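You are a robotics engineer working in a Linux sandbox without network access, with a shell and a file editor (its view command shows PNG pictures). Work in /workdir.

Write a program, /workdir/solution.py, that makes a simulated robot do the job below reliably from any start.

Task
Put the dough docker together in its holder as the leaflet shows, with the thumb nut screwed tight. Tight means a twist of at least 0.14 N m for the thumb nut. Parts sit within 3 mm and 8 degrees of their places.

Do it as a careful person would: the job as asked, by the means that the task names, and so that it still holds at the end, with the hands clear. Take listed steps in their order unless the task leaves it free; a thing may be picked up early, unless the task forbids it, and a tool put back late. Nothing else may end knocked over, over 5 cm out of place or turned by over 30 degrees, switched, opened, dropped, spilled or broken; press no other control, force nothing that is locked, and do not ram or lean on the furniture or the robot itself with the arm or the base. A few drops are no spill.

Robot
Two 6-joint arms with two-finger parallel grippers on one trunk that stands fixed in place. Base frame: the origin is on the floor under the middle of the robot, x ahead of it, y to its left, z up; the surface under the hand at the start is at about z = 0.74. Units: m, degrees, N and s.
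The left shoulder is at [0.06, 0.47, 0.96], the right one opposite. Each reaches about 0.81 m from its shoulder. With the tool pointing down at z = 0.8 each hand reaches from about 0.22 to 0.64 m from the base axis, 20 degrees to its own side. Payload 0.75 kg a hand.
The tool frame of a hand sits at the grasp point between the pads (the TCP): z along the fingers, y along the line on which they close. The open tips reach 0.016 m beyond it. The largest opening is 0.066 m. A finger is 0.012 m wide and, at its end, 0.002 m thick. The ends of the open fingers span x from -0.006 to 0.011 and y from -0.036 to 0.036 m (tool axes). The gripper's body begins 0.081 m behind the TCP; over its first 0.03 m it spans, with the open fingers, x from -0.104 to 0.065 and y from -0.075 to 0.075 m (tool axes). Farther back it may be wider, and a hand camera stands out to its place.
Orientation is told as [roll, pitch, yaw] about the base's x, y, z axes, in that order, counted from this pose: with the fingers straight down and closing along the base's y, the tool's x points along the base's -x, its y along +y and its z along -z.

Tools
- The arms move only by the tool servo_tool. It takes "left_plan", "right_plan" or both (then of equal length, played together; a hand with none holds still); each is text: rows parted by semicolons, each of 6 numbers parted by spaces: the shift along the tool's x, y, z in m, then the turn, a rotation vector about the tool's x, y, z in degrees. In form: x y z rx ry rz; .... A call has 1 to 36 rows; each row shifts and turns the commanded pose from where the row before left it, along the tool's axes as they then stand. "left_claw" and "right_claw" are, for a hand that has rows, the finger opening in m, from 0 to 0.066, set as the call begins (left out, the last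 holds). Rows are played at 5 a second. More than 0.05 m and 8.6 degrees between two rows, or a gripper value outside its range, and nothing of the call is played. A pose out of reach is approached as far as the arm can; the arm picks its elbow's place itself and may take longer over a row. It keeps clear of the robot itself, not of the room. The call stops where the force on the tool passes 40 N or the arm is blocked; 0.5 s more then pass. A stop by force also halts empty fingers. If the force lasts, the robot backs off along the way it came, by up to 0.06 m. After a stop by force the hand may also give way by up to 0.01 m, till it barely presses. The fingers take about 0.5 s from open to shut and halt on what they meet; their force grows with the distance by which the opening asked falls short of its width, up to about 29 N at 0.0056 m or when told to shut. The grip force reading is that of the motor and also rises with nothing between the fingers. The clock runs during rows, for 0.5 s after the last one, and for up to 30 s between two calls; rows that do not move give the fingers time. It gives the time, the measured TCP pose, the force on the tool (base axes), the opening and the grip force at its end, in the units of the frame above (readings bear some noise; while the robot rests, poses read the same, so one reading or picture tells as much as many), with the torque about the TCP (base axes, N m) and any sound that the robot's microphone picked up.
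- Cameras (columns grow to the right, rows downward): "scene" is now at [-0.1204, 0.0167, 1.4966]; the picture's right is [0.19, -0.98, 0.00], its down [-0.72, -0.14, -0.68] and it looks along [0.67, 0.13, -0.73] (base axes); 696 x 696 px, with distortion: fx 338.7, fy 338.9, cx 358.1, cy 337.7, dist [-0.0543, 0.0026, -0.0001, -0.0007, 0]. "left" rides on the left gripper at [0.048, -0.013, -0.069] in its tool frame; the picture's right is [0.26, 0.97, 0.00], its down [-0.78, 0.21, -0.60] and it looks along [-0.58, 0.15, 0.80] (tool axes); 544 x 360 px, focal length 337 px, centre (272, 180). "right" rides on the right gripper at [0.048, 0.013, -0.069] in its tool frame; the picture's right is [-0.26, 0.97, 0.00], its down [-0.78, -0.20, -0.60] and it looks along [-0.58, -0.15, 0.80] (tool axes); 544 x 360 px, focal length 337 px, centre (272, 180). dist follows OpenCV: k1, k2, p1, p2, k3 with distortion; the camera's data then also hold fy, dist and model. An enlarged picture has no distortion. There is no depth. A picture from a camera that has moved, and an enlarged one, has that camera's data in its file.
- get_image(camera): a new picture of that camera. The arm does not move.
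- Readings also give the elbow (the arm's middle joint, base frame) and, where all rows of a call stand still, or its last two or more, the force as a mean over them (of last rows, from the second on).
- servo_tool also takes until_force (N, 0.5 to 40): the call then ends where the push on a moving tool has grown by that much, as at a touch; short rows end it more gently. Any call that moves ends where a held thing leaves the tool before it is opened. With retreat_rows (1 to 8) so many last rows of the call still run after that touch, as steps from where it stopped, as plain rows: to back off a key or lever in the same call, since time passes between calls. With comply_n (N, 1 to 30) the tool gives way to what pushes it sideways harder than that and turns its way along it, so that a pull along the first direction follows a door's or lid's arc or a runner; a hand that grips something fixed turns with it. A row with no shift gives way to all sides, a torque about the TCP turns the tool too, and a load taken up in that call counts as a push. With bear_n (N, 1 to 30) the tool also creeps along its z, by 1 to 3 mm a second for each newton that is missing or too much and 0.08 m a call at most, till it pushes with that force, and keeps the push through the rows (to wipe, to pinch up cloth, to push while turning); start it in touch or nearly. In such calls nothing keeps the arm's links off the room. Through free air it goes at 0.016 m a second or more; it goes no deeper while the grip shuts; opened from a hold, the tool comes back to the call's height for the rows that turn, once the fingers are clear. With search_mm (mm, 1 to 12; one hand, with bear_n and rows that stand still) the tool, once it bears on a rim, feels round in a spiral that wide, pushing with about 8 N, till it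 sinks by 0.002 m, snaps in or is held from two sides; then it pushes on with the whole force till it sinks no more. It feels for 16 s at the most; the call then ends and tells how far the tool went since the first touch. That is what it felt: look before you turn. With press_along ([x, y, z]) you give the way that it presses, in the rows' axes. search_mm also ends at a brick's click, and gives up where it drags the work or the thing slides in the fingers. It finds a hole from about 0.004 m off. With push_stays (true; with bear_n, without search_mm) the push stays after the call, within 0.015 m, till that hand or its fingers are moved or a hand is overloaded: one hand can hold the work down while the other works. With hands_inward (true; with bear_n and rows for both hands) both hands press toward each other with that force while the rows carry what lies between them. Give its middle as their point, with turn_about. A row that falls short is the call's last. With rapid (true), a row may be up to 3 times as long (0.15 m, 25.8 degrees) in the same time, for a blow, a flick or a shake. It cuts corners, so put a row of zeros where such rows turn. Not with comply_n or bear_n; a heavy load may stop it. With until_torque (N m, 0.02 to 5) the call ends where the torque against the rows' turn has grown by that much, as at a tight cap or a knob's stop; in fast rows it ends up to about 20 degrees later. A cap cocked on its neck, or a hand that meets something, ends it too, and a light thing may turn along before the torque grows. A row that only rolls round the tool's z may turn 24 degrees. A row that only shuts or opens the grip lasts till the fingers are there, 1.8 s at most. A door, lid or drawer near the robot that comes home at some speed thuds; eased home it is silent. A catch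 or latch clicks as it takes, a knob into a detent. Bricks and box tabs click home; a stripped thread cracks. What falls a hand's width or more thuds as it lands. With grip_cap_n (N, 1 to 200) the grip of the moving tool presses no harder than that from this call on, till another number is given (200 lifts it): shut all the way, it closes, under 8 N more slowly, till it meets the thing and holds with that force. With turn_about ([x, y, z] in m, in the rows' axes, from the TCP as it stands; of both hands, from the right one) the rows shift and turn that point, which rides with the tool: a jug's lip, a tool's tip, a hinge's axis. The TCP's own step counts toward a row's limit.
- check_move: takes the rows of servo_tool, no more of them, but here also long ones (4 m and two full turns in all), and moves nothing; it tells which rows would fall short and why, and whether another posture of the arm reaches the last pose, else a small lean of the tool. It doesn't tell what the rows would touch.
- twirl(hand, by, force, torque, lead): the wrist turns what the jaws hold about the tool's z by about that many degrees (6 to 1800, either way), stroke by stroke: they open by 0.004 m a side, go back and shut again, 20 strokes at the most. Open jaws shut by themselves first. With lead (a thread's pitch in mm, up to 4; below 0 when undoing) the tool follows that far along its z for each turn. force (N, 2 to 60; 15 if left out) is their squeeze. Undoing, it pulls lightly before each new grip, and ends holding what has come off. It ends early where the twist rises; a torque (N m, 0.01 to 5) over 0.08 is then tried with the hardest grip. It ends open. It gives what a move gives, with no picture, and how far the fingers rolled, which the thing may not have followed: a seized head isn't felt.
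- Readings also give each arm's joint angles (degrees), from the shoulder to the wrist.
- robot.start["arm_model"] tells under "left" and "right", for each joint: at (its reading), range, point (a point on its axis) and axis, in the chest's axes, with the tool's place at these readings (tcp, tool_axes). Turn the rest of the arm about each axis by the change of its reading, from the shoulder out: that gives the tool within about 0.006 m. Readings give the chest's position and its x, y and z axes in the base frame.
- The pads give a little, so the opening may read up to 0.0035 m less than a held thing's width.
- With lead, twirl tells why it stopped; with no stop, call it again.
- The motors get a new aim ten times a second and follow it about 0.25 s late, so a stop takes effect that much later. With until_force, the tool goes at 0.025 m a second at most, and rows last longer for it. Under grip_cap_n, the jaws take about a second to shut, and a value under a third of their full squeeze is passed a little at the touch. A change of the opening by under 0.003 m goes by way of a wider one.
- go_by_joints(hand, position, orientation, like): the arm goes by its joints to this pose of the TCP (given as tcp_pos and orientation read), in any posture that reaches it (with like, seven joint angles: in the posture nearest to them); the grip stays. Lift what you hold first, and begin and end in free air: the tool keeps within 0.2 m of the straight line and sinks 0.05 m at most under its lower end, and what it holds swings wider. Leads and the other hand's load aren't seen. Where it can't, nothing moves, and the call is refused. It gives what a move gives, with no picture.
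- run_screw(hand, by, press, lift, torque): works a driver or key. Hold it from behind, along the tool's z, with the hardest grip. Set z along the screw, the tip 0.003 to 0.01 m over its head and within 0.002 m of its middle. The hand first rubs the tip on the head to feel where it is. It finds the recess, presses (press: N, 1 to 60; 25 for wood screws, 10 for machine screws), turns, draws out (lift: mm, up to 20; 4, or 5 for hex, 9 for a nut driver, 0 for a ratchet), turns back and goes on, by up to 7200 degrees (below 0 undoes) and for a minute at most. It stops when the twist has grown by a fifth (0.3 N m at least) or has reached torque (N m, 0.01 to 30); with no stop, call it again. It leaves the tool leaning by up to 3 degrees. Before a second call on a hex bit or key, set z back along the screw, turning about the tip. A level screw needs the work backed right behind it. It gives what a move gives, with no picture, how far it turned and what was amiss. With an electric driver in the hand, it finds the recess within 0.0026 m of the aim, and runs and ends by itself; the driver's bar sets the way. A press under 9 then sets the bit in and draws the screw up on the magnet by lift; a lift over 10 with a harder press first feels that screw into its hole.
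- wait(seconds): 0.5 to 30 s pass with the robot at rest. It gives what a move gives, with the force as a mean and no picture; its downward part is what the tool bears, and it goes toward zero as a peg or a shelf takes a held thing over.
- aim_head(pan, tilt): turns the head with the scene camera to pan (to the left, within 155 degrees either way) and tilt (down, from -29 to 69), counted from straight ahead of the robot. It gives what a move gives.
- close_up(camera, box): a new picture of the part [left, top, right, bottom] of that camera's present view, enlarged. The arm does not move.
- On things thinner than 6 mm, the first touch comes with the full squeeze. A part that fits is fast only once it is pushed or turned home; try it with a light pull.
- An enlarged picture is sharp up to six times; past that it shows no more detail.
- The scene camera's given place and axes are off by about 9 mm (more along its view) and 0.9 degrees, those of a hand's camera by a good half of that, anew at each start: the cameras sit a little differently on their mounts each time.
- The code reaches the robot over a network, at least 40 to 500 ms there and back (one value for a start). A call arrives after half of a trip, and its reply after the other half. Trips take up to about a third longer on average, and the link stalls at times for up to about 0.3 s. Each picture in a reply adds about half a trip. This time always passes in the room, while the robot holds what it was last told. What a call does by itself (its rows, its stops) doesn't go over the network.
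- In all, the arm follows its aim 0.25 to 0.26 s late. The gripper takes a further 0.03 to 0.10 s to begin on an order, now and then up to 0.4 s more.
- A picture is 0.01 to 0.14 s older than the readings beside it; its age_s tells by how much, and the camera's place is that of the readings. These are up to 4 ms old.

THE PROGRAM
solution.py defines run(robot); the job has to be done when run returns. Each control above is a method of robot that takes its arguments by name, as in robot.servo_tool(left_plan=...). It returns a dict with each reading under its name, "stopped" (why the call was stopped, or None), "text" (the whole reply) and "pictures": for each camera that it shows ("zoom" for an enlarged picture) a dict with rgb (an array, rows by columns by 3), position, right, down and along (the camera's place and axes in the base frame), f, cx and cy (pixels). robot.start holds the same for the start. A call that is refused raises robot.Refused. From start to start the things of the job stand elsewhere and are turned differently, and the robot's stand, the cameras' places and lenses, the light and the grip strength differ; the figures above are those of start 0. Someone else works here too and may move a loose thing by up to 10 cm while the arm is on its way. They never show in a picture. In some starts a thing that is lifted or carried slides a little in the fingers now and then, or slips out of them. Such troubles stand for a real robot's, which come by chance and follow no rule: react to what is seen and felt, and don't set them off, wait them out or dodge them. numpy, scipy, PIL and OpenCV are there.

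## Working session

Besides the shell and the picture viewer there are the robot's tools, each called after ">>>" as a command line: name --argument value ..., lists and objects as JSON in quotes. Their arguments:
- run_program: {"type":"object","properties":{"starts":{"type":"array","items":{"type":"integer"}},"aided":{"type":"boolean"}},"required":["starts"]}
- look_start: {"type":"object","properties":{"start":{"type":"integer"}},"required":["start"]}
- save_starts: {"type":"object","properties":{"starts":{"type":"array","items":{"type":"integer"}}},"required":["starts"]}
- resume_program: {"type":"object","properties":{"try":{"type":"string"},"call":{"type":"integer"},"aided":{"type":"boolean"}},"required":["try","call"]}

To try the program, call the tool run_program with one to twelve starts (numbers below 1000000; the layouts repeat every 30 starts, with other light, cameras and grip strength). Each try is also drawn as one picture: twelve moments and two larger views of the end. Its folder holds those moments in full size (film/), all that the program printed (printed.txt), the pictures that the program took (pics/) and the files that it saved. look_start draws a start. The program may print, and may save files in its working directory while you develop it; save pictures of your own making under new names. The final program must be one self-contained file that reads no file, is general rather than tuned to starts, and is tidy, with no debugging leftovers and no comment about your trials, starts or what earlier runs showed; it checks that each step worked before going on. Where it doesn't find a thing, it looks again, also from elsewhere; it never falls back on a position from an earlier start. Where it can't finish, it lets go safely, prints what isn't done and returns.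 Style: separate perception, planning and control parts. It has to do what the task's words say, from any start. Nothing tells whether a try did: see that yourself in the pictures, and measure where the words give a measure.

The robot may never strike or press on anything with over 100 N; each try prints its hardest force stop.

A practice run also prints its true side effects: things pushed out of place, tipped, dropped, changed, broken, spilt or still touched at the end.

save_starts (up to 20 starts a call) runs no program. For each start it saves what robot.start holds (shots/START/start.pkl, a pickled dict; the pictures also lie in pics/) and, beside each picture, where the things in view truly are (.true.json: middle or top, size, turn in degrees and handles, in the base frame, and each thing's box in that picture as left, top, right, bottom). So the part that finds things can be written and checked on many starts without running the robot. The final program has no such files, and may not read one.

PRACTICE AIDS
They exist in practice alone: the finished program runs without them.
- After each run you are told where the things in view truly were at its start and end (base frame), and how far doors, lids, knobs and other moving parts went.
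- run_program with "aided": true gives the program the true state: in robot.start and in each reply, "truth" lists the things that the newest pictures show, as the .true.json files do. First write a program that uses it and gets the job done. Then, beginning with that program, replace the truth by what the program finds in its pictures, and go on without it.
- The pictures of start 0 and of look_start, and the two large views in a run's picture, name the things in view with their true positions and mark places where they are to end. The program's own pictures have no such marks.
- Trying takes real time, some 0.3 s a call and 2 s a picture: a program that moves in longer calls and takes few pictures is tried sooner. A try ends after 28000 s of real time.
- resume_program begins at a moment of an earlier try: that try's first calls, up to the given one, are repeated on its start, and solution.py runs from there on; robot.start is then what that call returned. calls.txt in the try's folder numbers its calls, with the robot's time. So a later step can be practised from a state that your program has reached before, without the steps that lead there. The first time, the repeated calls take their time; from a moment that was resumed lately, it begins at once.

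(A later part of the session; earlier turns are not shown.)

```bash
cd /workdir; cat dev/src/52_hand.py
```

```text
# ---- What a hand can do ------------------------------------------------------------------

GRIP_FORCE = 12.0
HUB_GRIP_FORCE = 20.0


class Hand:
    """An arm with its camera and its planner. `load` is the part in its fingers, posed in the tool's frame."""

    def __init__(self, link, name, world):
        self.name, self.world = name, world
        self.arm = Arm(link, name)
        self.camera = HandCamera(link, self.arm)
        self.planner = Planner(name, self.arm.kinematics, self.camera.mount)
        self.resting = vec(25 if name == "left" else -25, 0, 92, 0, 80, 0) * DEG
        self.load = self.grasp = None
        self.tip_place = None

    def travel_joints(self, goal, opening=None, without=None):
        spheres = hand_spheres(max(self.arm.opening, opening or 0))
        if self.load:
            spheres = np.vstack([spheres, load_spheres(self.load)])
        way = self.planner.route(self.arm.joints, goal, spheres, self.world.solids(without))
        if way is None:
            raise Trouble(f"the {self.name} arm has no clear way")
        self.arm.go_through(way, opening=opening, rest=1)

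    def travel(self, pose, opening=None, without=None):
        self.travel_joints(self.arm.kinematics.inverse(self.planner.within_reach(pose)), opening, without)

    def go(self, pose, speed=0.1, **options):
        self.arm.go_straight(self.planner.within_reach(pose), speed, **options)

    def settle(self, pose, tolerance, point=FINGER_END, opening=None):
        return self.arm.settle(self.planner.within_reach(pose), tolerance, point, opening=opening)

    def park(self):
        if np.abs(self.arm.joints - self.resting).max() > 5 * DEG:
            self.travel_joints(self.resting, None if self.load else FULL_OPENING)

    def see(self, part, doubt, yaw_known=True):
        """The part as the camera finds it near its supposed pose, or None."""
        seen = self.camera.locate(part.kind, part.pose, doubt, yaw_known)
        return seen and Part(part.kind, Pose(self.camera.trued(seen.p, seen.axis), seen.R))

    def find(self, part):
        """The part as seen from above it. If it lies elsewhere, the world is told where, or that it is gone."""
        seen = self.see(part, 16 * MM, yaw_known=False)
        if seen and norm((seen.pose.p - part.pose.p)[:2]) < 18 * MM:
            return seen
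        self.world.parts.remove(part)
        others = [other for other in distinct(spot_parts(self.camera.whole(), self.world.fixtures())) if other.kind is part.kind]
        self.world.enter(sorted(others, key=lambda other: norm(other.pose.p - part.pose.p)), 35 * MM)
        raise Trouble(f"a {part.kind.name} is not where it was")

    def see_closely(self, part):
        seen = self.see(part, 5 * MM) or self.see(part, 12 * MM, yaw_known=False)
        if seen is None:
            raise Trouble(f"the {part.kind.name} can't be made out from close by")
        return seen

    def take(self, part, grasp):
        """Take a part from the table and lift it."""
        kind, rise = part.kind, near_rise(part.kind) * UP
        self.planner.failures.append((part.pose.p, grasp.heading))
        hover = grasp_pose(kind, part.pose.p, tool_axes(grasp.heading, grasp.tilt)).shifted(rise + grasp.back)
        self.travel(hover, self.planner.widest_opening(hover, grasp_opening(kind), self.world.solids(part)), part)
        seen = self.find(part)
        if kind is WHEEL:
            grasp = self.planner.squared(Part(kind, Pose(part.pose.p, seen.pose.R)), grasp, self.world.solids(part))
            note("   squared", dg(grasp.heading), dg(wrap(grasp.heading - seen.pose.yaw - 15 * DEG, WHEEL.period)))  #DEV
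        axes, upright = tool_axes(grasp.heading, grasp.tilt), seen.pose.axis
        at = grasp_pose(kind, seen.pose.p, levelled(axes, upright))
        try:
            for _ in range(3):
                self.settle(at.shifted(rise), 2.5 * MM, opening=grasp_opening(kind))
                seen = self.see_closely(seen)
                upright = unit(upright + seen.pose.axis)
                at = grasp_pose(kind, seen.pose.p, levelled(axes, upright))
                if self.reach_pins(at) if kind is WHEEL else self.reach_down(at):
                    break
            else:
                raise Trouble(f"the fingers don't get down to the {kind.name}")
            self.close_on(Part(kind, Pose(seen.pose.p, turn_between(seen.pose.axis, upright) @ seen.pose.R)),
                          HUB_GRIP_FORCE if kind is WHEEL else GRIP_FORCE)
            self.grasp = grasp
            self.world.parts.remove(part)
            self.planner.failures.pop()
        finally:
            self.go(at.shifted(rise), 0.06)
            self.go(at.shifted(rise + grasp.back))

    def reach_down(self, pose):
        """Lower the open fingers to the pose, or till they just touch the table; tell whether they are there."""
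        miss = self.settle(pose, 1 * MM)
        if self.arm.push > TOUCHING - 2:
            self.go(pose.shifted((miss[2] + 0.8 * MM) * UP), 0.03, rest=1)
            miss = self.arm.pose.p - pose.p
            note("   eased", mm(miss), self.arm.reading("force"))  #DEV
        return norm(miss[:2]) < 3 * MM and miss[2] < 5.5 * MM

    def reach_pins(self, pose):
        """Lower the open fingers till they rest between a wheel's pins; tell whether they are there."""
        miss = self.settle(pose, 1 * MM)
        for depth in np.arange(1.5, 4.6, 1.5) * MM:
            if self.arm.push > TOUCHING - 2:
                break
            self.go(pose.shifted(-depth * UP), 0.03, rest=1)
            miss = self.arm.pose.p - pose.p
            note("   deeper", mm(depth), mm(miss), self.arm.reading("force"))  #DEV
        return norm(miss[:2]) < 3 * MM and miss[2] < 3.5 * MM

    def close_on(self, part, force):
        """Shut the fingers on a part that lies between them."""
        self.arm.grip(0, force, rest=5)
        note("   grip", part.kind.name, mm(self.arm.opening), self.arm.reading("gripper_force"), self.arm.reading("force"))  #DEV
        if not self.holds(part.kind):
            self.arm.grip(grasp_opening(part.kind))
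            raise Trouble(f"the fingers have not got the {part.kind.name}")
        held = self.arm.pose.inverse() @ part.pose
        self.load = Part(part.kind, Pose(held.p * vec(1, 0, 1), turn_between(held.axis, unit(held.axis * vec(1, 0, 1))) @ held.R))

    def holds(self, kind):
        return abs(self.arm.opening - kind.grip_width) < 4.5 * MM

    def still_holds(self):
        """Give the fingers time to shut, and tell whether the load is still between them."""
        self.arm.grip(0)
        return self.holds(self.load.kind)

    def check_load(self):
        """See how the part sits in the fingers now."""
        kind, tool = self.load.kind, self.arm.pose
        for doubt in (4 * MM, 12 * MM) if self.holds(kind) else ():
            seen = self.camera.locate(kind, tool @ self.load.pose, doubt, yaw_known=doubt < 5 * MM)
            if seen:
                self.load = Part(kind, tool.inverse() @ seen)
                return
        raise Trouble(f"the {kind.name} has slipped")

    def let_go(self):
        self.arm.grip(min(grasp_opening(self.load.kind) + 4 * MM, FULL_OPENING), rest=3)
        self.load = None

    def holding(self, foot, axes):
        """The tool's pose, turned about as `axes`, that stands the load on that point and along its axis."""
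        axes = turn_between(axes @ self.load.pose.axis, foot.axis) @ axes
        return Pose(foot.p - axes @ self.load.foot, axes)

    def put_down(self, spot, placing):
        """Stand the load on the table."""
        kind = self.load.kind
        at = self.holding(Pose(vec(*spot[:2], TABLE_Z)), tool_axes(placing.heading, placing.tilt))
        rise = near_rise(kind) * UP
        self.travel(at.shifted(rise + placing.back))
        if not self.holds(kind):
            raise Trouble(f"the {kind.name} has slipped")
        self.go(at.shifted(rise))
        for height in np.arange(6, -13, -2.5) * MM:
            self.go(at.shifted(height * UP), 0.03, rest=1)
            note("   lower", mm(height), mm(self.arm.pose.p - at.p), self.arm.reading("force"))  #DEV
            if self.arm.push > TOUCHING - 2 and self.arm.pose.p[2] > at.p[2] + height + MM:
                break
        placed, here = self.arm.pose @ self.load.pose, self.arm.pose
        self.go(here.shifted(1 * MM * UP), 0.03, rest=1)
        self.let_go()
        self.go(here.shifted(rise), 0.06, rest=1)
        self.note_place(Part(kind, placed), 8 * MM, here.shifted(rise + placing.back))

    def note_place(self, part, doubt, retreat):
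        """Tell the world where a part has come to lie, and draw back from it."""
        seen = self.see(part, doubt, yaw_known=False)
        self.go(retreat)
        if seen is None:
            raise Trouble(f"the {part.kind.name} is not where it was left")
        self.world.parts.append(Part(part.kind, Pose(vec(*seen.pose.p[:2], TABLE_Z + part.kind.height / 2), rot_z(seen.pose.yaw))))

    def drag(self, part, drag):
        """Move a part along the table with one fingertip."""
        rise, press = touch_rise(part.kind) * UP, (2 if part.kind is NUT else 6) * MM * UP
        self.planner.failures.append((part.pose.p, drag.heading))
        self.travel(drag.pose(part).shifted(rise + drag.back), FULL_OPENING, part)
        seen = self.find(part)
        at = drag.pose(seen)
        try:
            self.settle(at.shifted(rise), 1.5 * MM, drag.corner)
            seen = self.see_closely(seen)
            at = drag.pose(seen)
            self.settle(at.shifted(1 * MM * UP), 1 * MM, drag.corner)
        except Trouble:
            self.go(at.shifted(rise))
            self.go(at.shifted(rise + drag.back))
            raise
        self.world.parts.remove(part)
        end = at.shifted(drag.shift + 0.3 * norm(drag.lead[:2]) * unit(drag.shift))
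        try:
            self.go(end.shifted(-press), 0.03, via=[at.shifted(-press)], rest=1)
            note("   dragged", mm(self.arm.pose.p - at.p - drag.shift), self.arm.reading("force"))  #DEV
        finally:
            end = self.arm.pose
            self.go(end.shifted(1.5 * rise), 0.04, rest=1)
        self.note_place(Part(part.kind, seen.pose.shifted(drag.shift)), 16 * MM, end.shifted(HOVER / 2 * UP))
        self.planner.failures.pop()

    def stand_at(self, pose):
        """Bring the open hand to a pose over the axle."""
        turning = np.abs(self.arm.kinematics.inverse(pose) - self.arm.joints).max()
        if norm(self.arm.pose.p - pose.p) > 60 * MM or turning > 70 * DEG:
            self.travel(pose.shifted(15 * MM * UP), FULL_OPENING)
        self.go(pose, opening=FULL_OPENING, rest=1)

    def sight_axle(self, kind, heading, tilt):
        """Find the axle's tip with the empty hand standing as it will with the part; at need, first from farther off."""
        world, axes = self.world, tool_axes(heading, tilt)
        guess, afar = (world.tip, True) if self.tip_place is None else (self.tip_place, False)
        self.planner.failures.append((world.tip, heading))
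        for _ in range(5):
            stand = grasp_pose(kind, guess + (kind.height / 2 + 6 * MM) * UP, axes)
            self.stand_at(stand.shifted(afar * 40 * MM * unit((stand @ self.camera.mount).p - guess)))
            tip = self.camera.locate_axle(guess, (30 if afar else 12) * MM, world.count)
            if tip is None and afar:
                break
            if tip and not afar and norm(tip.p - guess) < 5 * MM:
                self.planner.failures.pop()
                return self.check_stack(tip)
            guess, afar = (tip.p, False) if tip else (guess, True)
        self.tip_place = None
        raise Trouble("the axle's tip can't be made out")

    def check_stack(self, tip):
        """See whether the latest part has gone all the way down; give the tip's pose as the readings will have it."""
        refined = self.camera.locate_stack(tip, self.world.count) if self.world.count else None
        if refined:
            tip, self.world.confirmed = refined, self.world.count
        self.tip_place = self.camera.trued(tip.p, tip.axis)
        note("   axle", mm(self.tip_place), dg(tip.axis[:2]), "q", dg(self.arm.joints))  #DEV
        return Pose(self.tip_place, tip.R)

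    def set_on_tip(self, tip, axes, depth):
        """Bring the load over the axle and lower it by that depth; give the pose at which it meets the tip."""
        kind = self.load.kind
        self.travel(self.holding(tip, axes).shifted(25 * MM * UP))
        for aside in vec((0, 0, 0), (0, 0, 0), EX, -EX, EY, -EY) * 1.5 * MM:
            self.check_load()
            if angle_between(axes @ self.load.pose.axis, tip.axis) > 20 * DEG:
                raise Trouble(f"the {kind.name} has turned in the fingers")
            seat = self.holding(tip, axes).shifted(aside)
            self.settle(seat.shifted(3 * MM * UP), 0.7 * MM, self.load.foot)
            before = self.arm.push
            self.go(seat.shifted(-depth * UP), 0.025, rest=1)
            off = self.arm.pose.out(self.load.foot) - tip.p
            note("   on tip", mm(off), self.arm.reading("force"), before)  #DEV
            if norm(off[:2]) < 1.8 * MM if kind is NUT else off[2] + depth < 3 * MM or self.arm.push - before < 5:
                return seat
            self.go(seat.shifted(15 * MM * UP), 0.05, rest=1)
        raise Trouble(f"the {kind.name} does not go on the axle")

    def thread(self, tip, station):
        """Slide the load down the axle and let it go."""
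        world, kind = self.world, self.load.kind
        axes = tool_axes(station.heading, station.tilt)
        if kind is WHEEL:
            axes = rot_z(wrap(world.holder.yaw - Pose(tip.p, axes @ self.load.pose.R).yaw, kind.period)) @ axes
        seat = self.set_on_tip(tip, axes, 8 * MM)
        room = AXLE_TOP - stack_height(world.count) - 3 * MM
        try:
            depth = self.planner.guided_depth(seat.shifted(world.tip - tip.p), room, world.fixtures())
            self.go(seat.shifted(-depth * UP), 0.05)
            note("   down", mm(self.arm.pose.p - seat.p), self.arm.reading("force"), mm(self.arm.opening))  #DEV
        finally:
            self.let_go()
            world.count += 1
            self.go(seat.shifted(6 * MM * UP), 0.08)


def levelled(axes, upright):
    """Tool axes that stand to a seen upright direction as the given ones do to the vertical."""
    return turn_between(UP, upright) @ axes
```

```bash
cd /workdir; cat dev/src/10_geometry.py dev/src/24_cameras.py
```

```text
"""Assemble the dough docker on its upright axle and screw the thumb nut tight."""
import itertools
from contextlib import suppress
from dataclasses import dataclass, field, replace
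from functools import cache, cached_property

import cv2
import numpy as np
from scipy.ndimage import gaussian_filter1d, maximum_filter
from scipy.spatial.transform import Rotation

# ======================================================================================
# Geometry: poses, the arms' kinematics and the shapes of the things (metres, radians)
# ======================================================================================

MM = 0.001
DEG = np.pi / 180
EX, EY, UP = np.eye(3)
TOOL_DOWN = np.diag([-1.0, 1.0, -1.0])
HANDS = ("left", "right")
TABLE_Z = 0.74


def vec(*values):
    return np.array(values, float)


def unit(v):
    return v / (np.linalg.norm(v, axis=-1, keepdims=True) + 1e-12)


def norm(v):
    return float(np.linalg.norm(v))


def turn(rotvec):
    return cv2.Rodrigues(np.asarray(rotvec, float))[0]


def rotvec(matrix):
    return Rotation.from_matrix(matrix).as_rotvec()


def rot_axis(angle, i, j):
    matrix = np.zeros(np.shape(angle) + (3, 3)) + np.eye(3)
    matrix[..., i, i] = matrix[..., j, j] = np.cos(angle)
    matrix[..., j, i] = np.sin(angle)
    matrix[..., i, j] = -np.sin(angle)
    return matrix


def rot_z(angle):
    return rot_axis(angle, 0, 1)


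def rot_y(angle):
    return rot_axis(angle, 2, 0)


def turn_between(a, b):
    """The smallest rotation that takes the unit vector a to b."""
    axis = np.cross(a, b)
    return turn(unit(axis) * np.arctan2(norm(axis), a @ b))


def angle_between(a, b):
    return float(np.arccos(np.clip(unit(a) @ unit(b), -1, 1)))


def wrap(angle, period=2 * np.pi):
    return (angle + period / 2) % period - period / 2


def radial(angles):
    return np.stack([np.cos(angles), np.sin(angles), np.zeros_like(angles)], -1)


@dataclass(frozen=True)
class Pose:
    """A place and axes; kinematics and planning also use arrays of them."""
    p: np.ndarray
    R: np.ndarray = field(default_factory=lambda: np.eye(3))

    def __matmul__(self, other):
        return Pose(self.p + self.R @ other.p, self.R @ other.R)

    def inverse(self):
        return Pose(-self.R.T @ self.p, self.R.T)

    def out(self, points):
        """Points given in this frame, in the parent frame."""
        return points @ self.R.T + self.p

    def into(self, points):
        """Points given in the parent frame, in this frame."""
        return (points - self.p) @ self.R

    def shifted(self, shift):
        return Pose(self.p + shift, self.R)

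    def turned(self, rotation, pivot):
        return Pose(pivot + rotation @ (self.p - pivot), rotation @ self.R)

    def toward(self, other, share):
        return Pose(self.p + share * (other.p - self.p), self.R @ turn(share * rotvec(self.R.T @ other.R)))

    @property
    def axis(self):
        return self.R[..., 2]

    @property
    def yaw(self):
        return float(np.arctan2(self.R[1, 0], self.R[0, 0]))


ORIGIN = Pose(np.zeros(3))


class Kinematics:
    """Waist, shoulder, elbow and a three-joint wrist; all angles are zero with the arm straight up."""

    def __init__(self, model, chest):
        points = np.array(model["point"]) + chest
        self.shoulder = points[1]
        self.upper = norm(points[3] - points[1])
        self.fore = norm(points[5] - points[3])
        self.hand = norm(model["tcp"] + chest - points[5])

    def links(self, q):
        """The elbow, the wrist and the tool's pose."""
        plane = rot_z(q[..., 0])
        elbow = self.shoulder + self.upper * (plane @ rot_y(q[..., 1]))[..., 2]
        fore = plane @ rot_y(q[..., 1] + q[..., 2])
        wrist = elbow + self.fore * fore[..., 2]
        tool = fore @ rot_z(q[..., 3]) @ rot_y(q[..., 4]) @ rot_z(q[..., 5])
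        return elbow, wrist, Pose(wrist + self.hand * tool[..., 2], tool)

    def forward(self, q):
        return self.links(q)[2]

    def inverse(self, pose):
        """Joint angles for a tool pose; the elbow comes out straight where it is out of reach."""
        w = pose.p - self.hand * pose.axis - self.shoulder
        cosine = ((w * w).sum(-1) - self.upper ** 2 - self.fore ** 2) / (2 * self.upper * self.fore)
        elbow = np.arccos(np.clip(cosine, -1, 1))
        waist = np.arctan2(w[..., 1], w[..., 0])
        shoulder = np.arctan2(np.hypot(w[..., 0], w[..., 1]), w[..., 2]) - np.arctan2(
            self.fore * np.sin(elbow), self.upper + self.fore * np.cos(elbow))
        m = (rot_z(waist) @ rot_y(shoulder + elbow)).swapaxes(-1, -2) @ pose.R
        return np.stack([waist, shoulder, elbow, np.arctan2(m[..., 1, 2], m[..., 0, 2]),
                         np.arccos(np.clip(m[..., 2, 2], -1, 1)), np.arctan2(m[..., 2, 1], -m[..., 2, 0])], -1)


@dataclass(frozen=True)
class Solid:
    """A box, or a cylinder about its z, given by half its sizes."""
    pose: Pose
    half: np.ndarray
    round: bool = False

    @staticmethod
    def box(frame, low, high):
        return Solid(frame @ Pose((vec(*low) + high) / 2 * MM), (vec(*high) - low) / 2 * MM)

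    @staticmethod
    def post(foot, radius, height):
        return Solid(Pose(foot + height / 2 * UP), vec(radius, radius, height / 2), True)

    def distance(self, points):
        gap = np.abs(self.pose.into(points))
        if self.round:
            gap[..., 0] = gap[..., 1] = np.hypot(gap[..., 0], gap[..., 1])
        gap = (gap - self.half)[..., 1 if self.round else 0:]
        return np.sqrt((np.maximum(gap, 0) ** 2).sum(-1)) + np.minimum(gap.max(-1), 0)

    def corners(self):
        plan = radial(np.arange(12) * 30 * DEG) if self.round else vec((1, 1, 0), (1, -1, 0), (-1, 1, 0), (-1, -1, 0))
        return self.pose.out(np.vstack([plan + UP, plan - UP]) * self.half)

    @cached_property
    def bounds(self):
        return self.corners().min(0).astype(np.float32), self.corners().max(0).astype(np.float32)


@dataclass(frozen=True)
class Kind:
    """A kind of loose part. Its frame lies in its middle, with z along the bore."""
    name: str
    radius: float
    height: float
    grip_width: float
    channel: str
    period: float = 0.0

    @property
    def yaws(self):
        """Turns that between them cover the ways in which it may look."""
        return np.unique(np.arange(6) / 6 * self.period)


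BUSH = Kind("end bush", 14 * MM, 11 * MM, 28 * MM, "red")
SPACER = Kind("wheel spacer", 10.5 * MM, 9.75 * MM, 21 * MM, "blue")
WHEEL = Kind("pin wheel", 28 * MM, 12 * MM, 34 * MM, "grey", 30 * DEG)
NUT = Kind("thumb nut", 15 * MM, 20 * MM, 29 * MM, "grey", 45 * DEG)
KINDS = (BUSH, SPACER, WHEEL, NUT)
STACK = (BUSH, WHEEL) + (SPACER, WHEEL) * 5 + (BUSH,)
ASSEMBLY = STACK + (NUT,)

BORE_RADIUS = 4.5 * MM
HUB_RADIUS = 17 * MM
AXLE_RADIUS = 4 * MM
AXLE_TOP = 193 * MM
COLLAR_TOP = 37.5 * MM
FINGER_END = vec(1.85, 0, 16) * MM
FULL_OPENING = 66 * MM
AXLE_FACE_RADIUS = 2.9 * MM
AXLE_CONE = 2 * MM
THREAD_PITCH = 1.25 * MM
THREAD_END = 9 * MM
NUT_FLUTE = 1.75 * MM
NUT_DOME = 4.3 * MM
CHAMFER = 1 * MM
LEAFLET_WIDTH, LEAFLET_HEIGHT, LEAFLET_LEAN = 0.42, 0.297, 31 * DEG


def stack_height(count):
    """How far above the table the stack ends with so many parts on it."""
    return COLLAR_TOP + sum(kind.height for kind in ASSEMBLY[:count])


def top_drop(count):
    """How far under the axle's tip the middle of the last of so many parts lies."""
    return AXLE_TOP - stack_height(count) + ASSEMBLY[count - 1].height / 2


def holder_solids(holder, count):
    """The holder with the frame in it and so many parts on the axle. Its x points along the handle."""
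    solids = [Solid.box(holder, (-35, -35, 0), (196, 35, 11)), Solid.box(holder, (-15, -20, 0), (66, 20, 28)),
              Solid.box(holder, (155, -22, 0), (176, 22, 117)), Solid.box(holder, (48, -4, 0), (56, 4, 115)),
              Solid.box(holder, (48, -4, 107), (86, 4, 115)), Solid.post(holder.p, 8 * MM, COLLAR_TOP),
              Solid(holder @ Pose(vec(142, 0, 111) * MM, rot_y(90 * DEG)), vec(13, 13, 59) * MM, True),
              Solid.post(holder.p, AXLE_RADIUS, AXLE_TOP)]
    if count:
        radius = max(kind.radius for kind in ASSEMBLY[:count])
        solids.append(Solid.post(holder.p + COLLAR_TOP * UP, radius, stack_height(count) - COLLAR_TOP))
    return solids


def leaflet_solid(foot):
    """The leaflet leans back from its foot, whose x points away from the robot."""
    return Solid.box(foot @ Pose(np.zeros(3), rot_y(LEAFLET_LEAN)), (-5, -215, 0), (150, 215, 305))


DECK = Solid.box(ORIGIN, (-400, -800, 0), (190, 800, 840))


@dataclass(eq=False)
class Part:
    kind: Kind
    pose: Pose

    @property
    def foot(self):
        return self.pose.p - self.kind.height / 2 * self.pose.axis

    @property
    def solid(self):
        return Solid.post(self.foot, self.kind.radius, self.kind.height)


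@dataclass
class World:
    """What is known of the table: the holder, the leaflet, the loose parts and how many parts are on the axle.

    `confirmed` is how many of these have been seen there.
    """
    holder: Pose = None
    leaflet: Pose = None
    parts: list = field(default_factory=list)
    count: int = 0
    confirmed: int = 0

    @property
    def tip(self):
        return self.holder.p + AXLE_TOP * UP

    def missing(self, kind):
        """How many loose parts of that kind are still to be found."""
        return ASSEMBLY[self.count:].count(kind) - sum(part.kind is kind for part in self.parts)

    @property
    def complete(self):
        return all(self.missing(kind) <= 0 for kind in KINDS)

    def is_new(self, part, doubt):
        return all(norm(part.pose.p - known.pose.p) > max(part.kind.radius + known.kind.radius, doubt * (known.kind is part.kind))
                   for known in self.parts)

    def enter(self, parts, doubt=0.0):
        """Add those of the parts that are still missing and, though their places are in doubt, new."""
        for part in parts:
            if self.missing(part.kind) > 0 and self.is_new(part, doubt):
                self.parts.append(part)
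                note("   +", part.kind.name, mm(part.pose.p))  #DEV

    def fixtures(self, count=None):
        return holder_solids(self.holder, self.count if count is None else count) + [leaflet_solid(self.leaflet)]

    def solids(self, without=None, count=None):
        """All that a hand has to keep clear of. Other people's things may stand to both sides of the parts."""
        if self.holder is None:
            return [Solid.box(ORIGIN, (190, -1000, 0), (1000, 1000, 950))]
        solids = self.fixtures(count) + [part.solid for part in self.parts if part is not without]
        for side in (1, -1):
            edge = max([0.28] + [side * (part.pose.p - self.holder.p)[1] for part in self.parts]) / MM + 50
            for near, gap, height in ((-400, 0, 42), (120, 150, 275)):
                low, high = sorted((side * (edge + gap), side * 1500))
                solids.append(Solid.box(Pose(self.holder.p), (near, low, 0), (600, high, height)))
        return solids


# ---- The cameras ---------------------------------------------------------------------

RECOGNISED = 0.5


def zoom_box(view, pixel, half):
    """A box of the picture's shape that holds `half` pixels to each side of the pixel, as far as it can."""
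    size = view.size * np.clip(2 * half / view.size[1], 1 / 6, 1)
    corner = np.clip(pixel - size / 2, 0, view.size - size)
    return [int(round(x)) for x in (*corner, *(corner + size))]


class SceneCamera:
    """The camera on the head. Its given place is corrected once a hand has found the holder."""

    TILE = 180

    def __init__(self, link):
        self.link = link
        self.correction = ORIGIN

    def _view(self, picture):
        return View(picture, self.correction @ View.given_pose(picture))

    def aim(self, pan):
        self.link.order("aim_head", pan=float(pan / DEG), tilt=50.0)

    def whole(self):
        return self._view(self.link.order("get_image", camera="scene")["pictures"]["scene"])

    def close(self, whole, pixel, half):
        return self._view(self.link.order("close_up", camera="scene", box=zoom_box(whole, pixel, half))["pictures"]["zoom"])

    def tiles(self, whole, points):
        """Enlarged pictures that together show these points."""
        pixels = np.clip(whole.project(points), 0, whole.size)
        low, high = pixels.min(0), pixels.max(0)
        middles = [np.linspace(a + self.TILE / 2, b - self.TILE / 2, int(np.ceil((b - a - 40) / (self.TILE - 30))))
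                   for a, b in zip(low, high)]
        return [self.close(whole, vec(*middle), self.TILE / 2) for middle in itertools.product(*middles)]

    def shown_count(self, holder, least, most):
        """How many parts the axle shows, of so many that it may bear."""
        whole, middle = self.whole(), holder.p + stack_height(least) * UP
        view = self.close(whole, whole.project(middle), 0.08 * whole.scale(middle))
        return next((count for count in range(most, least, -1) if shows_on_axle(view, holder, count)), least)


class HandCamera:
    """Places in its views are as the arm's readings have them, so they are exact relative to the fingers."""

    def __init__(self, link, arm):
        self.link, self.arm = link, arm
        self.lens = link.start["pictures"][arm.hand]
        self.given_mount = self.mount = arm.pose.inverse() @ View.given_pose(self.lens)

    def _view(self, picture):
        view = View(picture, View.given_pose(picture) @ self.given_mount.inverse() @ self.mount)
        view.tool, view.opening = view.pose @ self.mount.inverse(), self.arm.opening
        return view

    def outlook(self, tool):
        """The camera's geometry with the tool at that pose."""
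        view = View(self.lens, tool @ self.mount)
        view.tool, view.opening = tool, FULL_OPENING
        return view

    def whole(self):
        return self._view(self.link.order("get_image", camera=self.arm.hand)["pictures"][self.arm.hand])

    def close(self, point, radius):
        outlook = self.outlook(self.arm.pose)
        box = zoom_box(outlook, outlook.project(point), radius * outlook.scale(point))
        return self._view(self.link.order("close_up", camera=self.arm.hand, box=box)["pictures"]["zoom"])

    def calibrate(self):
        """Find where the camera sits on the hand from the outline of the open fingers."""
        view = self.whole()
        view.pose = self.given_mount
        shape = fingers_shape(view.opening)
        guesses = [Pose(depth * view.pose.axis) for depth in np.arange(-18, 19, 3) * MM]
        guess = slide_outline(view, shape, "shade", guesses, 20 * MM, 0.4 * MM)[0]
        fit = fit_outline([view], shape, "shade", guess, [6 * MM] * 3 + [0.006] * 3, vec(3, 2, 1, 0.7, 0.7) * MM,
                          prior=ORIGIN, pivot=view.pose.p, tolerance=0.15 * MM)
        self.mount = fit.pose.inverse() @ self.given_mount
        return fit.support > 0.7

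    def locate(self, kind, guess, doubt, yaw_known=True, hidden=None):
        """The pose of a part that lies within `doubt` of the guess, or None."""
        view, shape = self.close(guess.p, kind.radius + kind.height / 3 + doubt), part_shape(kind)
        hidden = hidden or behind_fingers

        def fitter(pose):
            return fit_outline([view], shape, kind.channel, pose, [doubt] * 3 + [0.07, 0.07, 0.2],
                               vec(2, 1.2, 0.7, 0.5, 0.5) * MM, hidden=hidden, tolerance=max(0.25 * MM, doubt / 40))

        ray = unit(guess.p - view.pose.p)
        yaws = [0] if yaw_known else kind.yaws
        guesses = [Pose(guess.p + k * doubt * ray, guess.R @ rot_z(yaw)) for k in (0, -0.6, 0.6) for yaw in yaws]
        fit = best_fit(slide_outline(view, shape, kind.channel, guesses, doubt, max(0.4 * MM, doubt / 20), hidden), fitter, 0.8)
        note("   fit", kind.name, round(fit.support, 2), fit.pose and (mm(fit.pose.p - guess.p), dg(fit.pose.axis[:2]), dg(wrap(fit.pose.yaw, kind.period or 0.001))), {k: round(v, 2) for k, v in fit.groups.items()})  #DEV
        show(kind.name[-6:], view, shape, fit.pose, hidden, "%.2f" % fit.support)  #DEV
        return fit.pose if fit.support > RECOGNISED else None

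    def locate_tip(self, guess, doubt, bare):
        """The pose of the axle's tip, which lies within `doubt` of the guess, or None."""
        view, shape = self.close(guess, 2 * AXLE_RADIUS + doubt), axle_shape(bare)

        def fitter(pose):
            return fit_outline([view], shape, "grey", pose, [12 * MM] * 3 + [0.05, 0.05, 0.001], vec(1, 1, 0.6, 0.4, 0.4) * MM,
                               hidden=behind_fingers, tolerance=0.15 * MM)

        guesses = [Pose(guess + k * min(doubt, 15 * MM) * unit(guess - view.pose.p)) for k in (0, -0.4, 0.4, -0.8, 0.8)]
        matches = [slide_outline(view, each, "grey", guesses, doubt, 0.25 * MM, behind_fingers, faint=3) for each in (shape, tip_shape)]
        fit = best_fit([pose for pair in zip(*matches) for pose in pair], fitter, 0.8, 10)
        note("   tip", round(fit.support, 2), fit.pose and (mm(fit.pose.p), mm(fit.pose.p - guess), dg(fit.pose.axis[:2])), {k: round(v, 2) for k, v in fit.groups.items()})  #DEV
        show("tip", view, shape, fit.pose, behind_fingers, "%.2f" % fit.support)  #DEV
        return fit.pose if fit.support > 0.6 and fit.groups.get("face", 0) > 0.45 else None

    def locate_top(self, tip, count, doubt):
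        """The pose of the uppermost of so many parts under that tip, or None."""
        kind, bare = ASSEMBLY[count - 1], AXLE_TOP - stack_height(count)
        axle = Solid(Pose(tip.p - bare / 2 * tip.axis, tip.R), vec(5.5 * MM, 5.5 * MM, bare / 2), True)
        return self.locate(kind, Pose(tip.p - top_drop(count) * tip.axis, tip.R), doubt, False, behind(axle))

    def locate_axle(self, guess, doubt, count):
        """The pose of the axle's tip, or None. Where the tip is faint, a part just under it will do."""
        tip = self.locate_tip(guess, doubt, AXLE_TOP - stack_height(count))
        if tip is None and count == len(STACK):
            top = self.locate_top(Pose(guess), count, doubt)
            return top and Pose(top.p + top_drop(count) * top.axis, turn_between(UP, top.axis))
        return tip

    def locate_stack(self, tip, count):
        """The tip's pose, refined by the uppermost of so many parts on the axle; None if that one does not show."""
        drop = top_drop(count)
        top = self.locate_top(tip, count, 5 * MM + 0.06 * drop)
        note("   stack", count, top and mm(norm(tip.p - top.p) - drop))  #DEV
        if top is None or abs(norm(tip.p - top.p) - drop) > 8 * MM:
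            return None
        axis = unit(drop * (tip.p - top.p) + 0.04 ** 2 * top.axis)
        ray = unit(tip.p - (self.arm.pose @ self.mount).p)
        return Pose(tip.p + 0.6 * ((top.p + drop * axis - tip.p) @ ray) * ray, turn_between(UP, axis))

    def trued(self, place, upright):
        """Where the readings will have a seen place once the fingers are there.

        The hand truly leans some degrees against its readings, which shows in how upright things appear.
        """
        pivot = self.arm.pose.out(FINGER_END)
        return pivot + turn_between(upright, UP) @ (place - pivot)


def behind_fingers(view, pixels):
    """Which pixels of a hand camera's view the fingers cover."""
    covered = np.zeros(len(pixels), bool)
    for side in (1, -1) if view.tool is not None else ():
        corners = view.project(view.tool.out(finger_corners(view.opening, side)))
        covered |= inside_hull(corners, pixels, 0.4 * MM * view.scale(view.tool.p))
    return covered


def behind(solid):
    """A test for the pixels that the fingers or that solid cover."""
    def covered(view, pixels):
        return behind_fingers(view, pixels) | inside_hull(view.project(solid.corners()), pixels)
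    return covered


def in_sight(view, points, solids=()):
    """Which points show in the view, with neither the fingers nor one of the solids before them."""
    pixels = view.project(points)
    clear = view.shows(pixels, 10) & (view.pose.into(points)[:, 2] > 0)
    if view.tool is not None:
        clear[clear] = ~behind_fingers(view, pixels[clear])
    for solid in solids:
        corners = solid.corners()
        if clear.any() and view.pose.into(corners)[:, 2].min() > 0:
            clear[clear] = ~inside_hull(view.project(corners), pixels[clear])
    return clear


def inside_hull(corners, pixels, margin=0.0):
    hull = cv2.convexHull(corners.astype(np.float32), clockwise=False)[:, 0]
    along = unit(np.roll(hull, -1, 0) - hull)
    off = pixels[:, None] - hull
    return (along[:, 0] * off[..., 1] - along[:, 1] * off[..., 0] > -margin).all(1)
```

```bash
cd /workdir; cat dev/src/50_control.py dev/src/53_nut.py dev/src/60_job.py
```

```text
# ======================================================================================
# Control: the link to the robot and the motion of one arm
# ======================================================================================

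TOUCHING = 7.0


class Trouble(Exception):
    """A step did not work out."""


class Stopped(Trouble):
    """The robot ended a move early."""


class Link:
    """The robot's controls and its latest readings."""

    def __init__(self, robot):
        self.robot = robot
        self.start = self.readings = robot.start

    def order(self, control, **arguments):
        reply = getattr(self.robot, control)(**arguments)
        if "left_tcp_pos" in reply:
            self.readings = reply
        return reply


class Arm:
    """Moves one arm. A joint's friction makes it trail its command, so the command is sent that far ahead."""

    ROW_SHIFT, ROW_TURN, ROWS_A_CALL = 0.045, 8 * DEG, 36
    NOTICEABLE = vec(0.025, 0.025, 0.035, 0.08, 0.06, 0.15) * DEG

    def __init__(self, link, hand):
        self.link, self.hand = link, hand
        self.kinematics = Kinematics(link.start["arm_model"][hand], vec(*link.start["chest position"]))
        self.command, self.aim = self.joints, self.pose
        self.direction, self.travelled = np.zeros(6), np.zeros(6)
        self.friction = vec((0.17, -0.2, 0.25, 0.2, 0.15, 0.2), (-0.17, -0.3, -0.55, -0.2, -0.45, -0.2)) * DEG
        self.command_known = False

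    def reading(self, name):
        return self.link.readings[f"{self.hand}_{name}"]

    @property
    def pose(self):
        orientation = Rotation.from_euler("xyz", self.reading("orientation"), degrees=True).as_matrix()
        return Pose(vec(*self.reading("tcp_pos")), orientation @ TOOL_DOWN)

    @property
    def joints(self):
        return self.kinematics.inverse(self.pose)

    @property
    def opening(self):
        return self.reading("width")

    @property
    def push(self):
        """The upward force on the tool."""
        return self.reading("force")[2]

    @property
    def twist(self):
        """The torque on the tool about the vertical."""
        return self.reading("torque")[2]

    def lag(self, q, direction):
        """By how much each joint trails its command when it has moved in that direction."""
        reach = norm((self.kinematics.forward(q).p - self.kinematics.shoulder)[:2])
        forward, backward = self.friction[0], self.friction[1] - vec(0, 4.45 * DEG * reach, 0, 0, 0, 0)
        return (forward + backward + direction * (forward - backward)) / 2

    def learn_friction(self):
        """After a move through free air, trim the lag to what the joints show."""
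        surprise = np.clip(self.command - self.joints - self.lag(self.joints, self.direction), -0.4 * DEG, 0.4 * DEG)
        self.friction += 0.2 * surprise * vec(self.direction > 0, self.direction < 0) * (self.travelled > 1.5 * DEG)

    def synchronise(self):
        """Give the arm an absolute command where it stands, so that the command is known."""
        self.command = self.joints + self.lag(self.joints, 0)
        self.direction = np.zeros(6)
        self.aim = self.kinematics.forward(self.command)
        orientation = Rotation.from_matrix(self.aim.R @ TOOL_DOWN).as_euler("xyz", degrees=True)
        self.link.order("go_by_joints", hand=self.hand, position=self.aim.p.tolist(), orientation=orientation.tolist(),
                        like=self.reading("joint angles"))
        self.command_known = True

    def row_to(self, pose):
        """A row that takes the tool's aim to that pose. It is rounded as the robot will, so that no error builds up."""
        step = self.aim.inverse() @ pose
        shift, rotation = step.p.round(4), (rotvec(step.R) / DEG).round(2)
        self.aim = self.aim @ Pose(shift, turn(rotation * DEG))
        return " ".join(f"{x:.4f}" for x in (*shift, *rotation))

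    def play(self, commands, opening=None, rest=0, **options):
        """Send joint commands, one a row, as steps of the tool."""
        rows = []
        for q in commands:
            last, pose = self.aim, self.kinematics.forward(q)
            count = int(max(norm(pose.p - last.p) / self.ROW_SHIFT, norm(rotvec(last.R.T @ pose.R)) / self.ROW_TURN)) + 1
            rows += [self.row_to(last.toward(pose, (k + 1) / count)) for k in range(count)]
            self.command = q
        rows += ["0 0 0 0 0 0"] * rest
        if opening is not None:
            options[f"{self.hand}_claw"] = float(np.clip(opening, 0, FULL_OPENING))
        for first in range(0, len(rows), self.ROWS_A_CALL):
            options[f"{self.hand}_plan"] = ";".join(rows[first:first + self.ROWS_A_CALL])
            reply = self.link.order("servo_tool", **options)
            if reply["stopped"] or "out of reach" in reply["text"]:
                note("STOP", reply["stopped"] or reply["text"][:300].replace("\n", "|"), "F", self.reading("force"), "T", self.reading("torque"))  #DEV
                self.command, self.command_known = self.joints, False
                raise Stopped(f"the {self.hand} arm fell short: {reply['stopped'] or 'out of reach'}")

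    def follow(self, path, **options):
        """Take the joints through the path's angles."""
        self.play(self.commands_for(path), **options)

    def commands_for(self, path):
        if not self.command_known:
            self.synchronise()
        q, commands = self.joints, []
        extra = self.command - q - self.lag(q, self.direction)
        self.travelled = np.zeros(6)
        for target in path:
            moves = np.abs(target - q) > self.NOTICEABLE
            direction = np.where(moves, np.sign(target - q), self.direction)
            onward = direction == self.direction
            self.travelled = self.travelled * onward + moves * np.abs(target - q)
            extra = extra * onward * np.exp(-np.abs(target - q) / (3 * DEG))
            sharp = np.abs(target - q) > (0.5 * DEG if commands else 0)
            if len(path) > 1 and (sharp & ~onward).any():
                commands.append(q + self.lag(q, direction) + extra)
            self.direction, q = direction, np.where(moves, target, q)
            commands.append(q + self.lag(q, direction) + extra)
        return commands

    def go_through(self, waypoints, **options):
        """Travel along straight lines between joint waypoints, about as fast as the rows allow."""
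        fine = np.vstack([np.linspace(a, b, 20) for a, b in zip(waypoints, waypoints[1:])])
        poses = self.kinematics.forward(fine)
        turns = Rotation.from_matrix(poses.R[:-1].swapaxes(1, 2) @ poses.R[1:]).magnitude()
        rows = np.max([np.linalg.norm(np.diff(poses.p, axis=0), axis=1) / 0.036, turns / (7.2 * DEG),
                       np.abs(np.diff(fine, axis=0)).max(1) / (9 * DEG)], 0)
        times = np.r_[0, np.cumsum(rows + 1e-9)]
        ramp = vec(0.15, 0.4, 0.7)
        speeds = np.r_[ramp, np.ones(max(int(times[-1] - 2 * ramp.sum()) + 1, 0)), ramp[::-1]]
        stops = np.cumsum(speeds) / speeds.sum() * times[-1]
        self.follow(np.array([np.interp(stops, times, joint) for joint in fine.T]).T, **options)
        self.learn_friction()

    def go_straight(self, pose, speed=0.1, via=(), **options):
        path = []
        for start, end in itertools.pairwise((self.pose, *via, pose)):
            length = max(norm(end.p - start.p), 0.15 * norm(rotvec(start.R.T @ end.R)))
            path += [self.kinematics.inverse(start.toward(end, share)) for share in eased(int(length / speed * 5) + 1)]
        self.follow(path, **options)

    def nudge(self, pose, point):
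        """Make up a small miss of a point of the tool with the outer joints, which take finer steps."""
        q = self.joints
        here, probes = self.kinematics.forward(q), self.kinematics.forward(q + 1e-4 * np.eye(6)[2:])
        shifts = (probes.p + probes.R @ point - here.out(point)) / 1e-4
        turns = rotvec(probes.R @ here.R.T) / 1e-4
        lever = 0.01
        miss = np.r_[pose.out(point) - here.out(point), lever * rotvec(pose.R @ here.R.T)]
        self.follow([q + np.r_[0, 0, np.linalg.lstsq(np.c_[shifts, lever * turns].T, miss, rcond=None)[0]]], rest=1)

    def settle(self, pose, tolerance, point=FINGER_END, speed=0.08, tries=3, opening=None):
        """Go straight to the pose and correct till that point of the tool is within the tolerance; give its miss."""
        self.go_straight(pose, speed, rest=1, opening=opening)
        self.learn_friction()
        for _ in range(tries):
            miss = norm(self.pose.out(point) - pose.out(point))
            note("   miss", mm(self.pose.out(point) - pose.out(point)), "F", self.reading("force"))  #DEV
            if miss < tolerance or self.push > TOUCHING:
                break
            if miss < 4 * MM:
                self.nudge(pose, point)
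            else:
                self.go_straight(pose, speed, rest=1)
        return self.pose.out(point) - pose.out(point)

    def grip(self, opening, force=None, rest=4):
        with suppress(Stopped):
            self.play([], opening=opening, rest=rest, **({} if force is None else {"grip_cap_n": force}))


def eased(count):
    """Shares of a way, row by row, with a gentle start and end."""
    t = np.arange(1, count + 1) / count
    return (t + t * t * (3 - 2 * t)) / 2


# ---- Screwing the nut on ---------------------------------------------------------------------

@dataclass(frozen=True)
class Pace:
    """How to turn the nut: the grip, the turn in a row, the rows between two readings and the twist at which to stop."""
    grip: float
    row_turn: float
    rows: int
    twist: float


RUNNING = Pace(16.0, 6 * DEG, 8, 0.18)
NEARING = Pace(16.0, 6 * DEG, 2, 0.18)
TIGHTENING = Pace(24.0, 3 * DEG, 1, 0.28)


class NutDriver:
    """Turns the nut stroke by stroke. The hand may lean, so it swings around the axle rather than rolling."""

    OVERLAP = 12 * DEG

    def __init__(self, hand, station, tips):
        self.hand, self.station = hand, station
        self.headings, self.tips = self.headings_of(station), tips
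        self.heading, self.depth, self.yaw = station.heading, 0.0, 0.0

    @staticmethod
    def headings_of(station):
        """The tip is to be sighted from all along the stroke, as the readings' errors change along it."""
        return np.linspace(station.heading - station.stroke, station.heading, int(station.stroke / (50 * DEG)) + 2)

    def foot(self, heading, depth):
        """The pose of the nut's foot, so far below the tip, for the hand at that heading."""
        values = [np.interp(heading, self.headings, column) for column in np.array([(*t.p, *t.axis) for t in self.tips]).T]
        return Pose(values[:3] - depth * UP, turn_between(UP, unit(vec(*values[3:]))))

    def pose(self, heading, depth):
        foot, axes = self.foot(heading, depth), tool_axes(heading, self.station.tilt)
        if self.hand.load:
            return self.hand.holding(foot, axes)
        return grasp_pose(NUT, foot.p + NUT.height / 2 * foot.axis, levelled(axes, foot.axis))

    def arc(self, heading, depth, row_turn):
        """Joint angles, row by row, for swinging the hand to that heading."""
        headings = np.linspace(self.heading, heading, int(abs(heading - self.heading) / row_turn) + 2)
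        return [self.hand.arm.kinematics.inverse(self.hand.planner.within_reach(self.pose(h, depth))) for h in headings]

    def start(self):
        """Set the nut in the hand on the tip."""
        hand, station = self.hand, self.station
        hand.set_on_tip(self.foot(station.heading, 0), tool_axes(station.heading, station.tilt), 4 * MM)
        self.yaw, self.depth = (hand.arm.pose @ hand.load.pose).yaw, AXLE_CONE
        hand.world.count += 1

    def stroke(self, pace):
        """Turn the nut till the stroke ends or the twist has risen, and let it go; give the last twist."""
        arm = self.hand.arm
        press = 2 * MM if self.depth < THREAD_END / 2 else 0.5 * MM
        commands = arm.commands_for(self.arc(self.headings[0], self.depth + press, pace.row_turn))
        try:
            for first in range(0, len(commands), pace.rows):
                before = arm.pose
                arm.play(commands[first:first + pace.rows])
                turned = (arm.pose @ before.inverse()).yaw
                self.heading, self.yaw = self.heading + turned, self.yaw + turned
                self.depth = min(self.depth - turned / (2 * np.pi) * THREAD_PITCH, THREAD_END)
                note("   turn", dg(turned), "F", arm.reading("force"), "T", arm.reading("torque"), "w", mm(arm.opening), "lag", dg(arm.command - arm.joints))  #DEV
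                if arm.twist > pace.twist:
                    break
            return arm.twist
        finally:
            self.hand.let_go()

    def expected(self):
        foot = self.foot(self.heading, self.depth)
        return Part(NUT, Pose(foot.p + NUT.height / 2 * foot.axis, foot.R @ rot_z(self.yaw)))

    def look(self):
        """The nut as seen between the open fingers, or None."""
        guess = self.expected()
        seen = self.hand.see(guess, 5 * MM) or self.hand.see(guess, 9 * MM, yaw_known=False)
        if seen is None or norm(seen.pose.p - guess.pose.p) > 9 * MM:
            return None
        self.depth = min(self.depth + 0.4 * (guess.pose.p - seen.pose.p)[2], THREAD_END)
        note("   nut depth", mm(self.depth), "slip", dg(wrap(seen.pose.yaw - self.yaw, NUT.period)))  #DEV
        self.yaw += wrap(seen.pose.yaw - self.yaw, NUT.period)
        pose = self.expected().pose
        return Part(NUT, Pose(vec(*seen.pose.p[:2], pose.p[2]), pose.R))

    def regrip(self, force):
        """Go back and take the nut anew, with each pad across two lobes."""
        hand, last = self.hand, self.station.heading + self.OVERLAP
        heading = last - (last - self.yaw - NUT.period / 2) % NUT.period
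        hand.arm.follow(self.arc(heading, self.depth, 7.5 * DEG), rest=1)
        self.heading = heading
        seen = self.look()
        nut = seen or self.expected()
        hand.settle(grasp_pose(NUT, nut.pose.p, levelled(tool_axes(heading, self.station.tilt), nut.pose.axis)), 1.5 * MM)
        try:
            hand.close_on(nut, force)
        except Trouble:
            if seen is None:
                hand.world.count -= 1
            raise

    def screw(self):
        """Run the nut down to the thread's end; then, with a new and harder grip, tighten it."""
        pace = RUNNING
        for _ in range(int(2 * THREAD_END / THREAD_PITCH * 2 * np.pi / self.station.stroke)):
            if not self.hand.load:
                self.regrip(pace.grip)
            twist, near_end = self.stroke(pace), self.depth > THREAD_END - 2.5 * MM
            if pace is TIGHTENING and twist > pace.twist:
                if not near_end:
                    raise Trouble("the nut jams before the thread's end")
                return
            pace = TIGHTENING if twist > RUNNING.twist else NEARING if near_end else RUNNING
        raise Trouble("the nut does not get tight")

    def leave(self):
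        if self.hand.load:
            self.hand.let_go()
        self.hand.go(self.pose(self.heading, -10 * MM), 0.06)


# ======================================================================================
# The job
# ======================================================================================

class Job:
    """Takes one step after another, and looks over the table anew whenever one has not worked out."""

    MOST_TROUBLES = 8

    def __init__(self, robot):
        self.link = Link(robot)
        self.world = World()
        self.hands = {name: Hand(self.link, name, self.world) for name in HANDS}
        self.surveyor = Surveyor(self.link, self.world, self.hands)
        self.strategy = Strategy(self.world, {name: hand.planner for name, hand in self.hands.items()})
        self.last_hand = self.driver = None
        self.prepared = self.tight = False
        self.setbacks = (Trouble, robot.Refused)

    def hand(self, name):
        self.last_hand = name
        return self.surveyor.work(self.hands[name])

    def prepare(self):
        """Park the arms, and find each camera's place on its hand against a plain background."""
        for hand in self.hands.values():
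            hand.arm.synchronise()
            calibrated = hand.camera.calibrate()
            hand.park()
            if not calibrated and not hand.camera.calibrate():
                raise Trouble(f"the {hand.name} camera does not show the fingers")
        self.prepared = True

    def step(self):
        for part in self.world.parts:
            move = self.strategy.tidying(part)
            note("tidy", part.kind.name, mm(part.pose.p), type(move).__name__, round(move.cost, 1), mm(move.shift if isinstance(move, Drag) else move.spot)) if move else None  #DEV
            if isinstance(move, Drag):
                return self.hand(move.hand).drag(part, move)
            if isinstance(move, Relay):
                self.hand(move.grasp.hand).take(part, move.grasp)
                return self.hand(move.grasp.hand).put_down(move.spot, move.placing)
        transfer = self.strategy.next_transfer(self.last_hand)
        if transfer is None:
            raise Trouble(f"there is no {ASSEMBLY[self.world.count].name} to be had")
        hand, station, kind = self.hand(transfer.grasp.hand), transfer.station, transfer.part.kind
        note("=== part", self.world.count, kind.name, mm(transfer.part.pose.p), hand.name, "heading", dg(transfer.grasp.heading), "tilt", dg(station.tilt), "station", dg(station.heading), dg(station.stroke), "cost", round(transfer.cost, 1))  #DEV
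        headings = NutDriver.headings_of(station) if kind is NUT else [station.heading]
        tips = [hand.sight_axle(kind, heading, station.tilt) for heading in headings]
        if self.world.confirmed < self.world.count:
            return self.surveyor.count_stack(self.world.count)
        hand.take(transfer.part, transfer.grasp)
        if kind is NUT:
            self.driver = NutDriver(hand, station, tips)
            self.driver.start()
        else:
            hand.thread(tips[0], station)

    def empty_hands(self):
        """Put down what a hand still holds. What it has lost over the axle may have slid down it."""
        world = self.world
        for hand in self.hands.values():
            if hand.load is None:
                continue
            part = Part(hand.load.kind, hand.arm.pose @ hand.load.pose)
            if hand.still_holds():
                relay = self.strategy.relay_with(part, replace(hand.grasp, cost=0))
                if relay is None:
                    raise Trouble(f"there is no place to put the {part.kind.name} down")
                hand.put_down(relay.spot, relay.placing)
            else:
                hand.load = None
                if part.kind is not NUT and norm((part.pose.p - world.tip)[:2]) < 30 * MM:
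                    self.surveyor.count_stack(world.count + 1)

    def advance(self):
        if not self.prepared:
            return self.prepare()
        if self.world.count == len(ASSEMBLY):
            self.driver.screw()
            self.tight = True
            return
        self.empty_hands()
        if not self.world.complete:
            self.surveyor.survey()
        self.step()

    def do(self):
        """Work till the nut is tight, or till one step has failed too often."""
        troubles, reached = 0, 0
        while not self.tight:
            try:
                self.advance()
            except self.setbacks as trouble:
                note("TROUBLE", trouble)  #DEV
                troubles = troubles + 1 if self.world.count <= reached else 1
                reached = max(reached, self.world.count)
                if troubles == self.MOST_TROUBLES:
                    raise

    def withdraw(self):
        """Put down whatever is held and take both hands clear of the work."""
        with suppress(*self.setbacks):
            if self.world.count == len(ASSEMBLY):
                self.driver.leave()
            self.empty_hands()
        for hand in self.hands.values():
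            for _ in range(3):
                with suppress(*self.setbacks):
                    hand.park()

    def remainder(self):
        """What is still to do, in words."""
        left = [kind.name for kind in ASSEMBLY[self.world.count:]]
        return (f"put on the {', '.join(left)}; " if left else "") + "tighten the thumb nut"


def run(robot):
    job = Job(robot)
    try:
        job.do()
        print("Done: the docker is put together and its thumb nut is tight.")
    except job.setbacks as trouble:
        print(f"Not done, as {trouble}. Still to do: {job.remainder()}.")
    job.withdraw()
```

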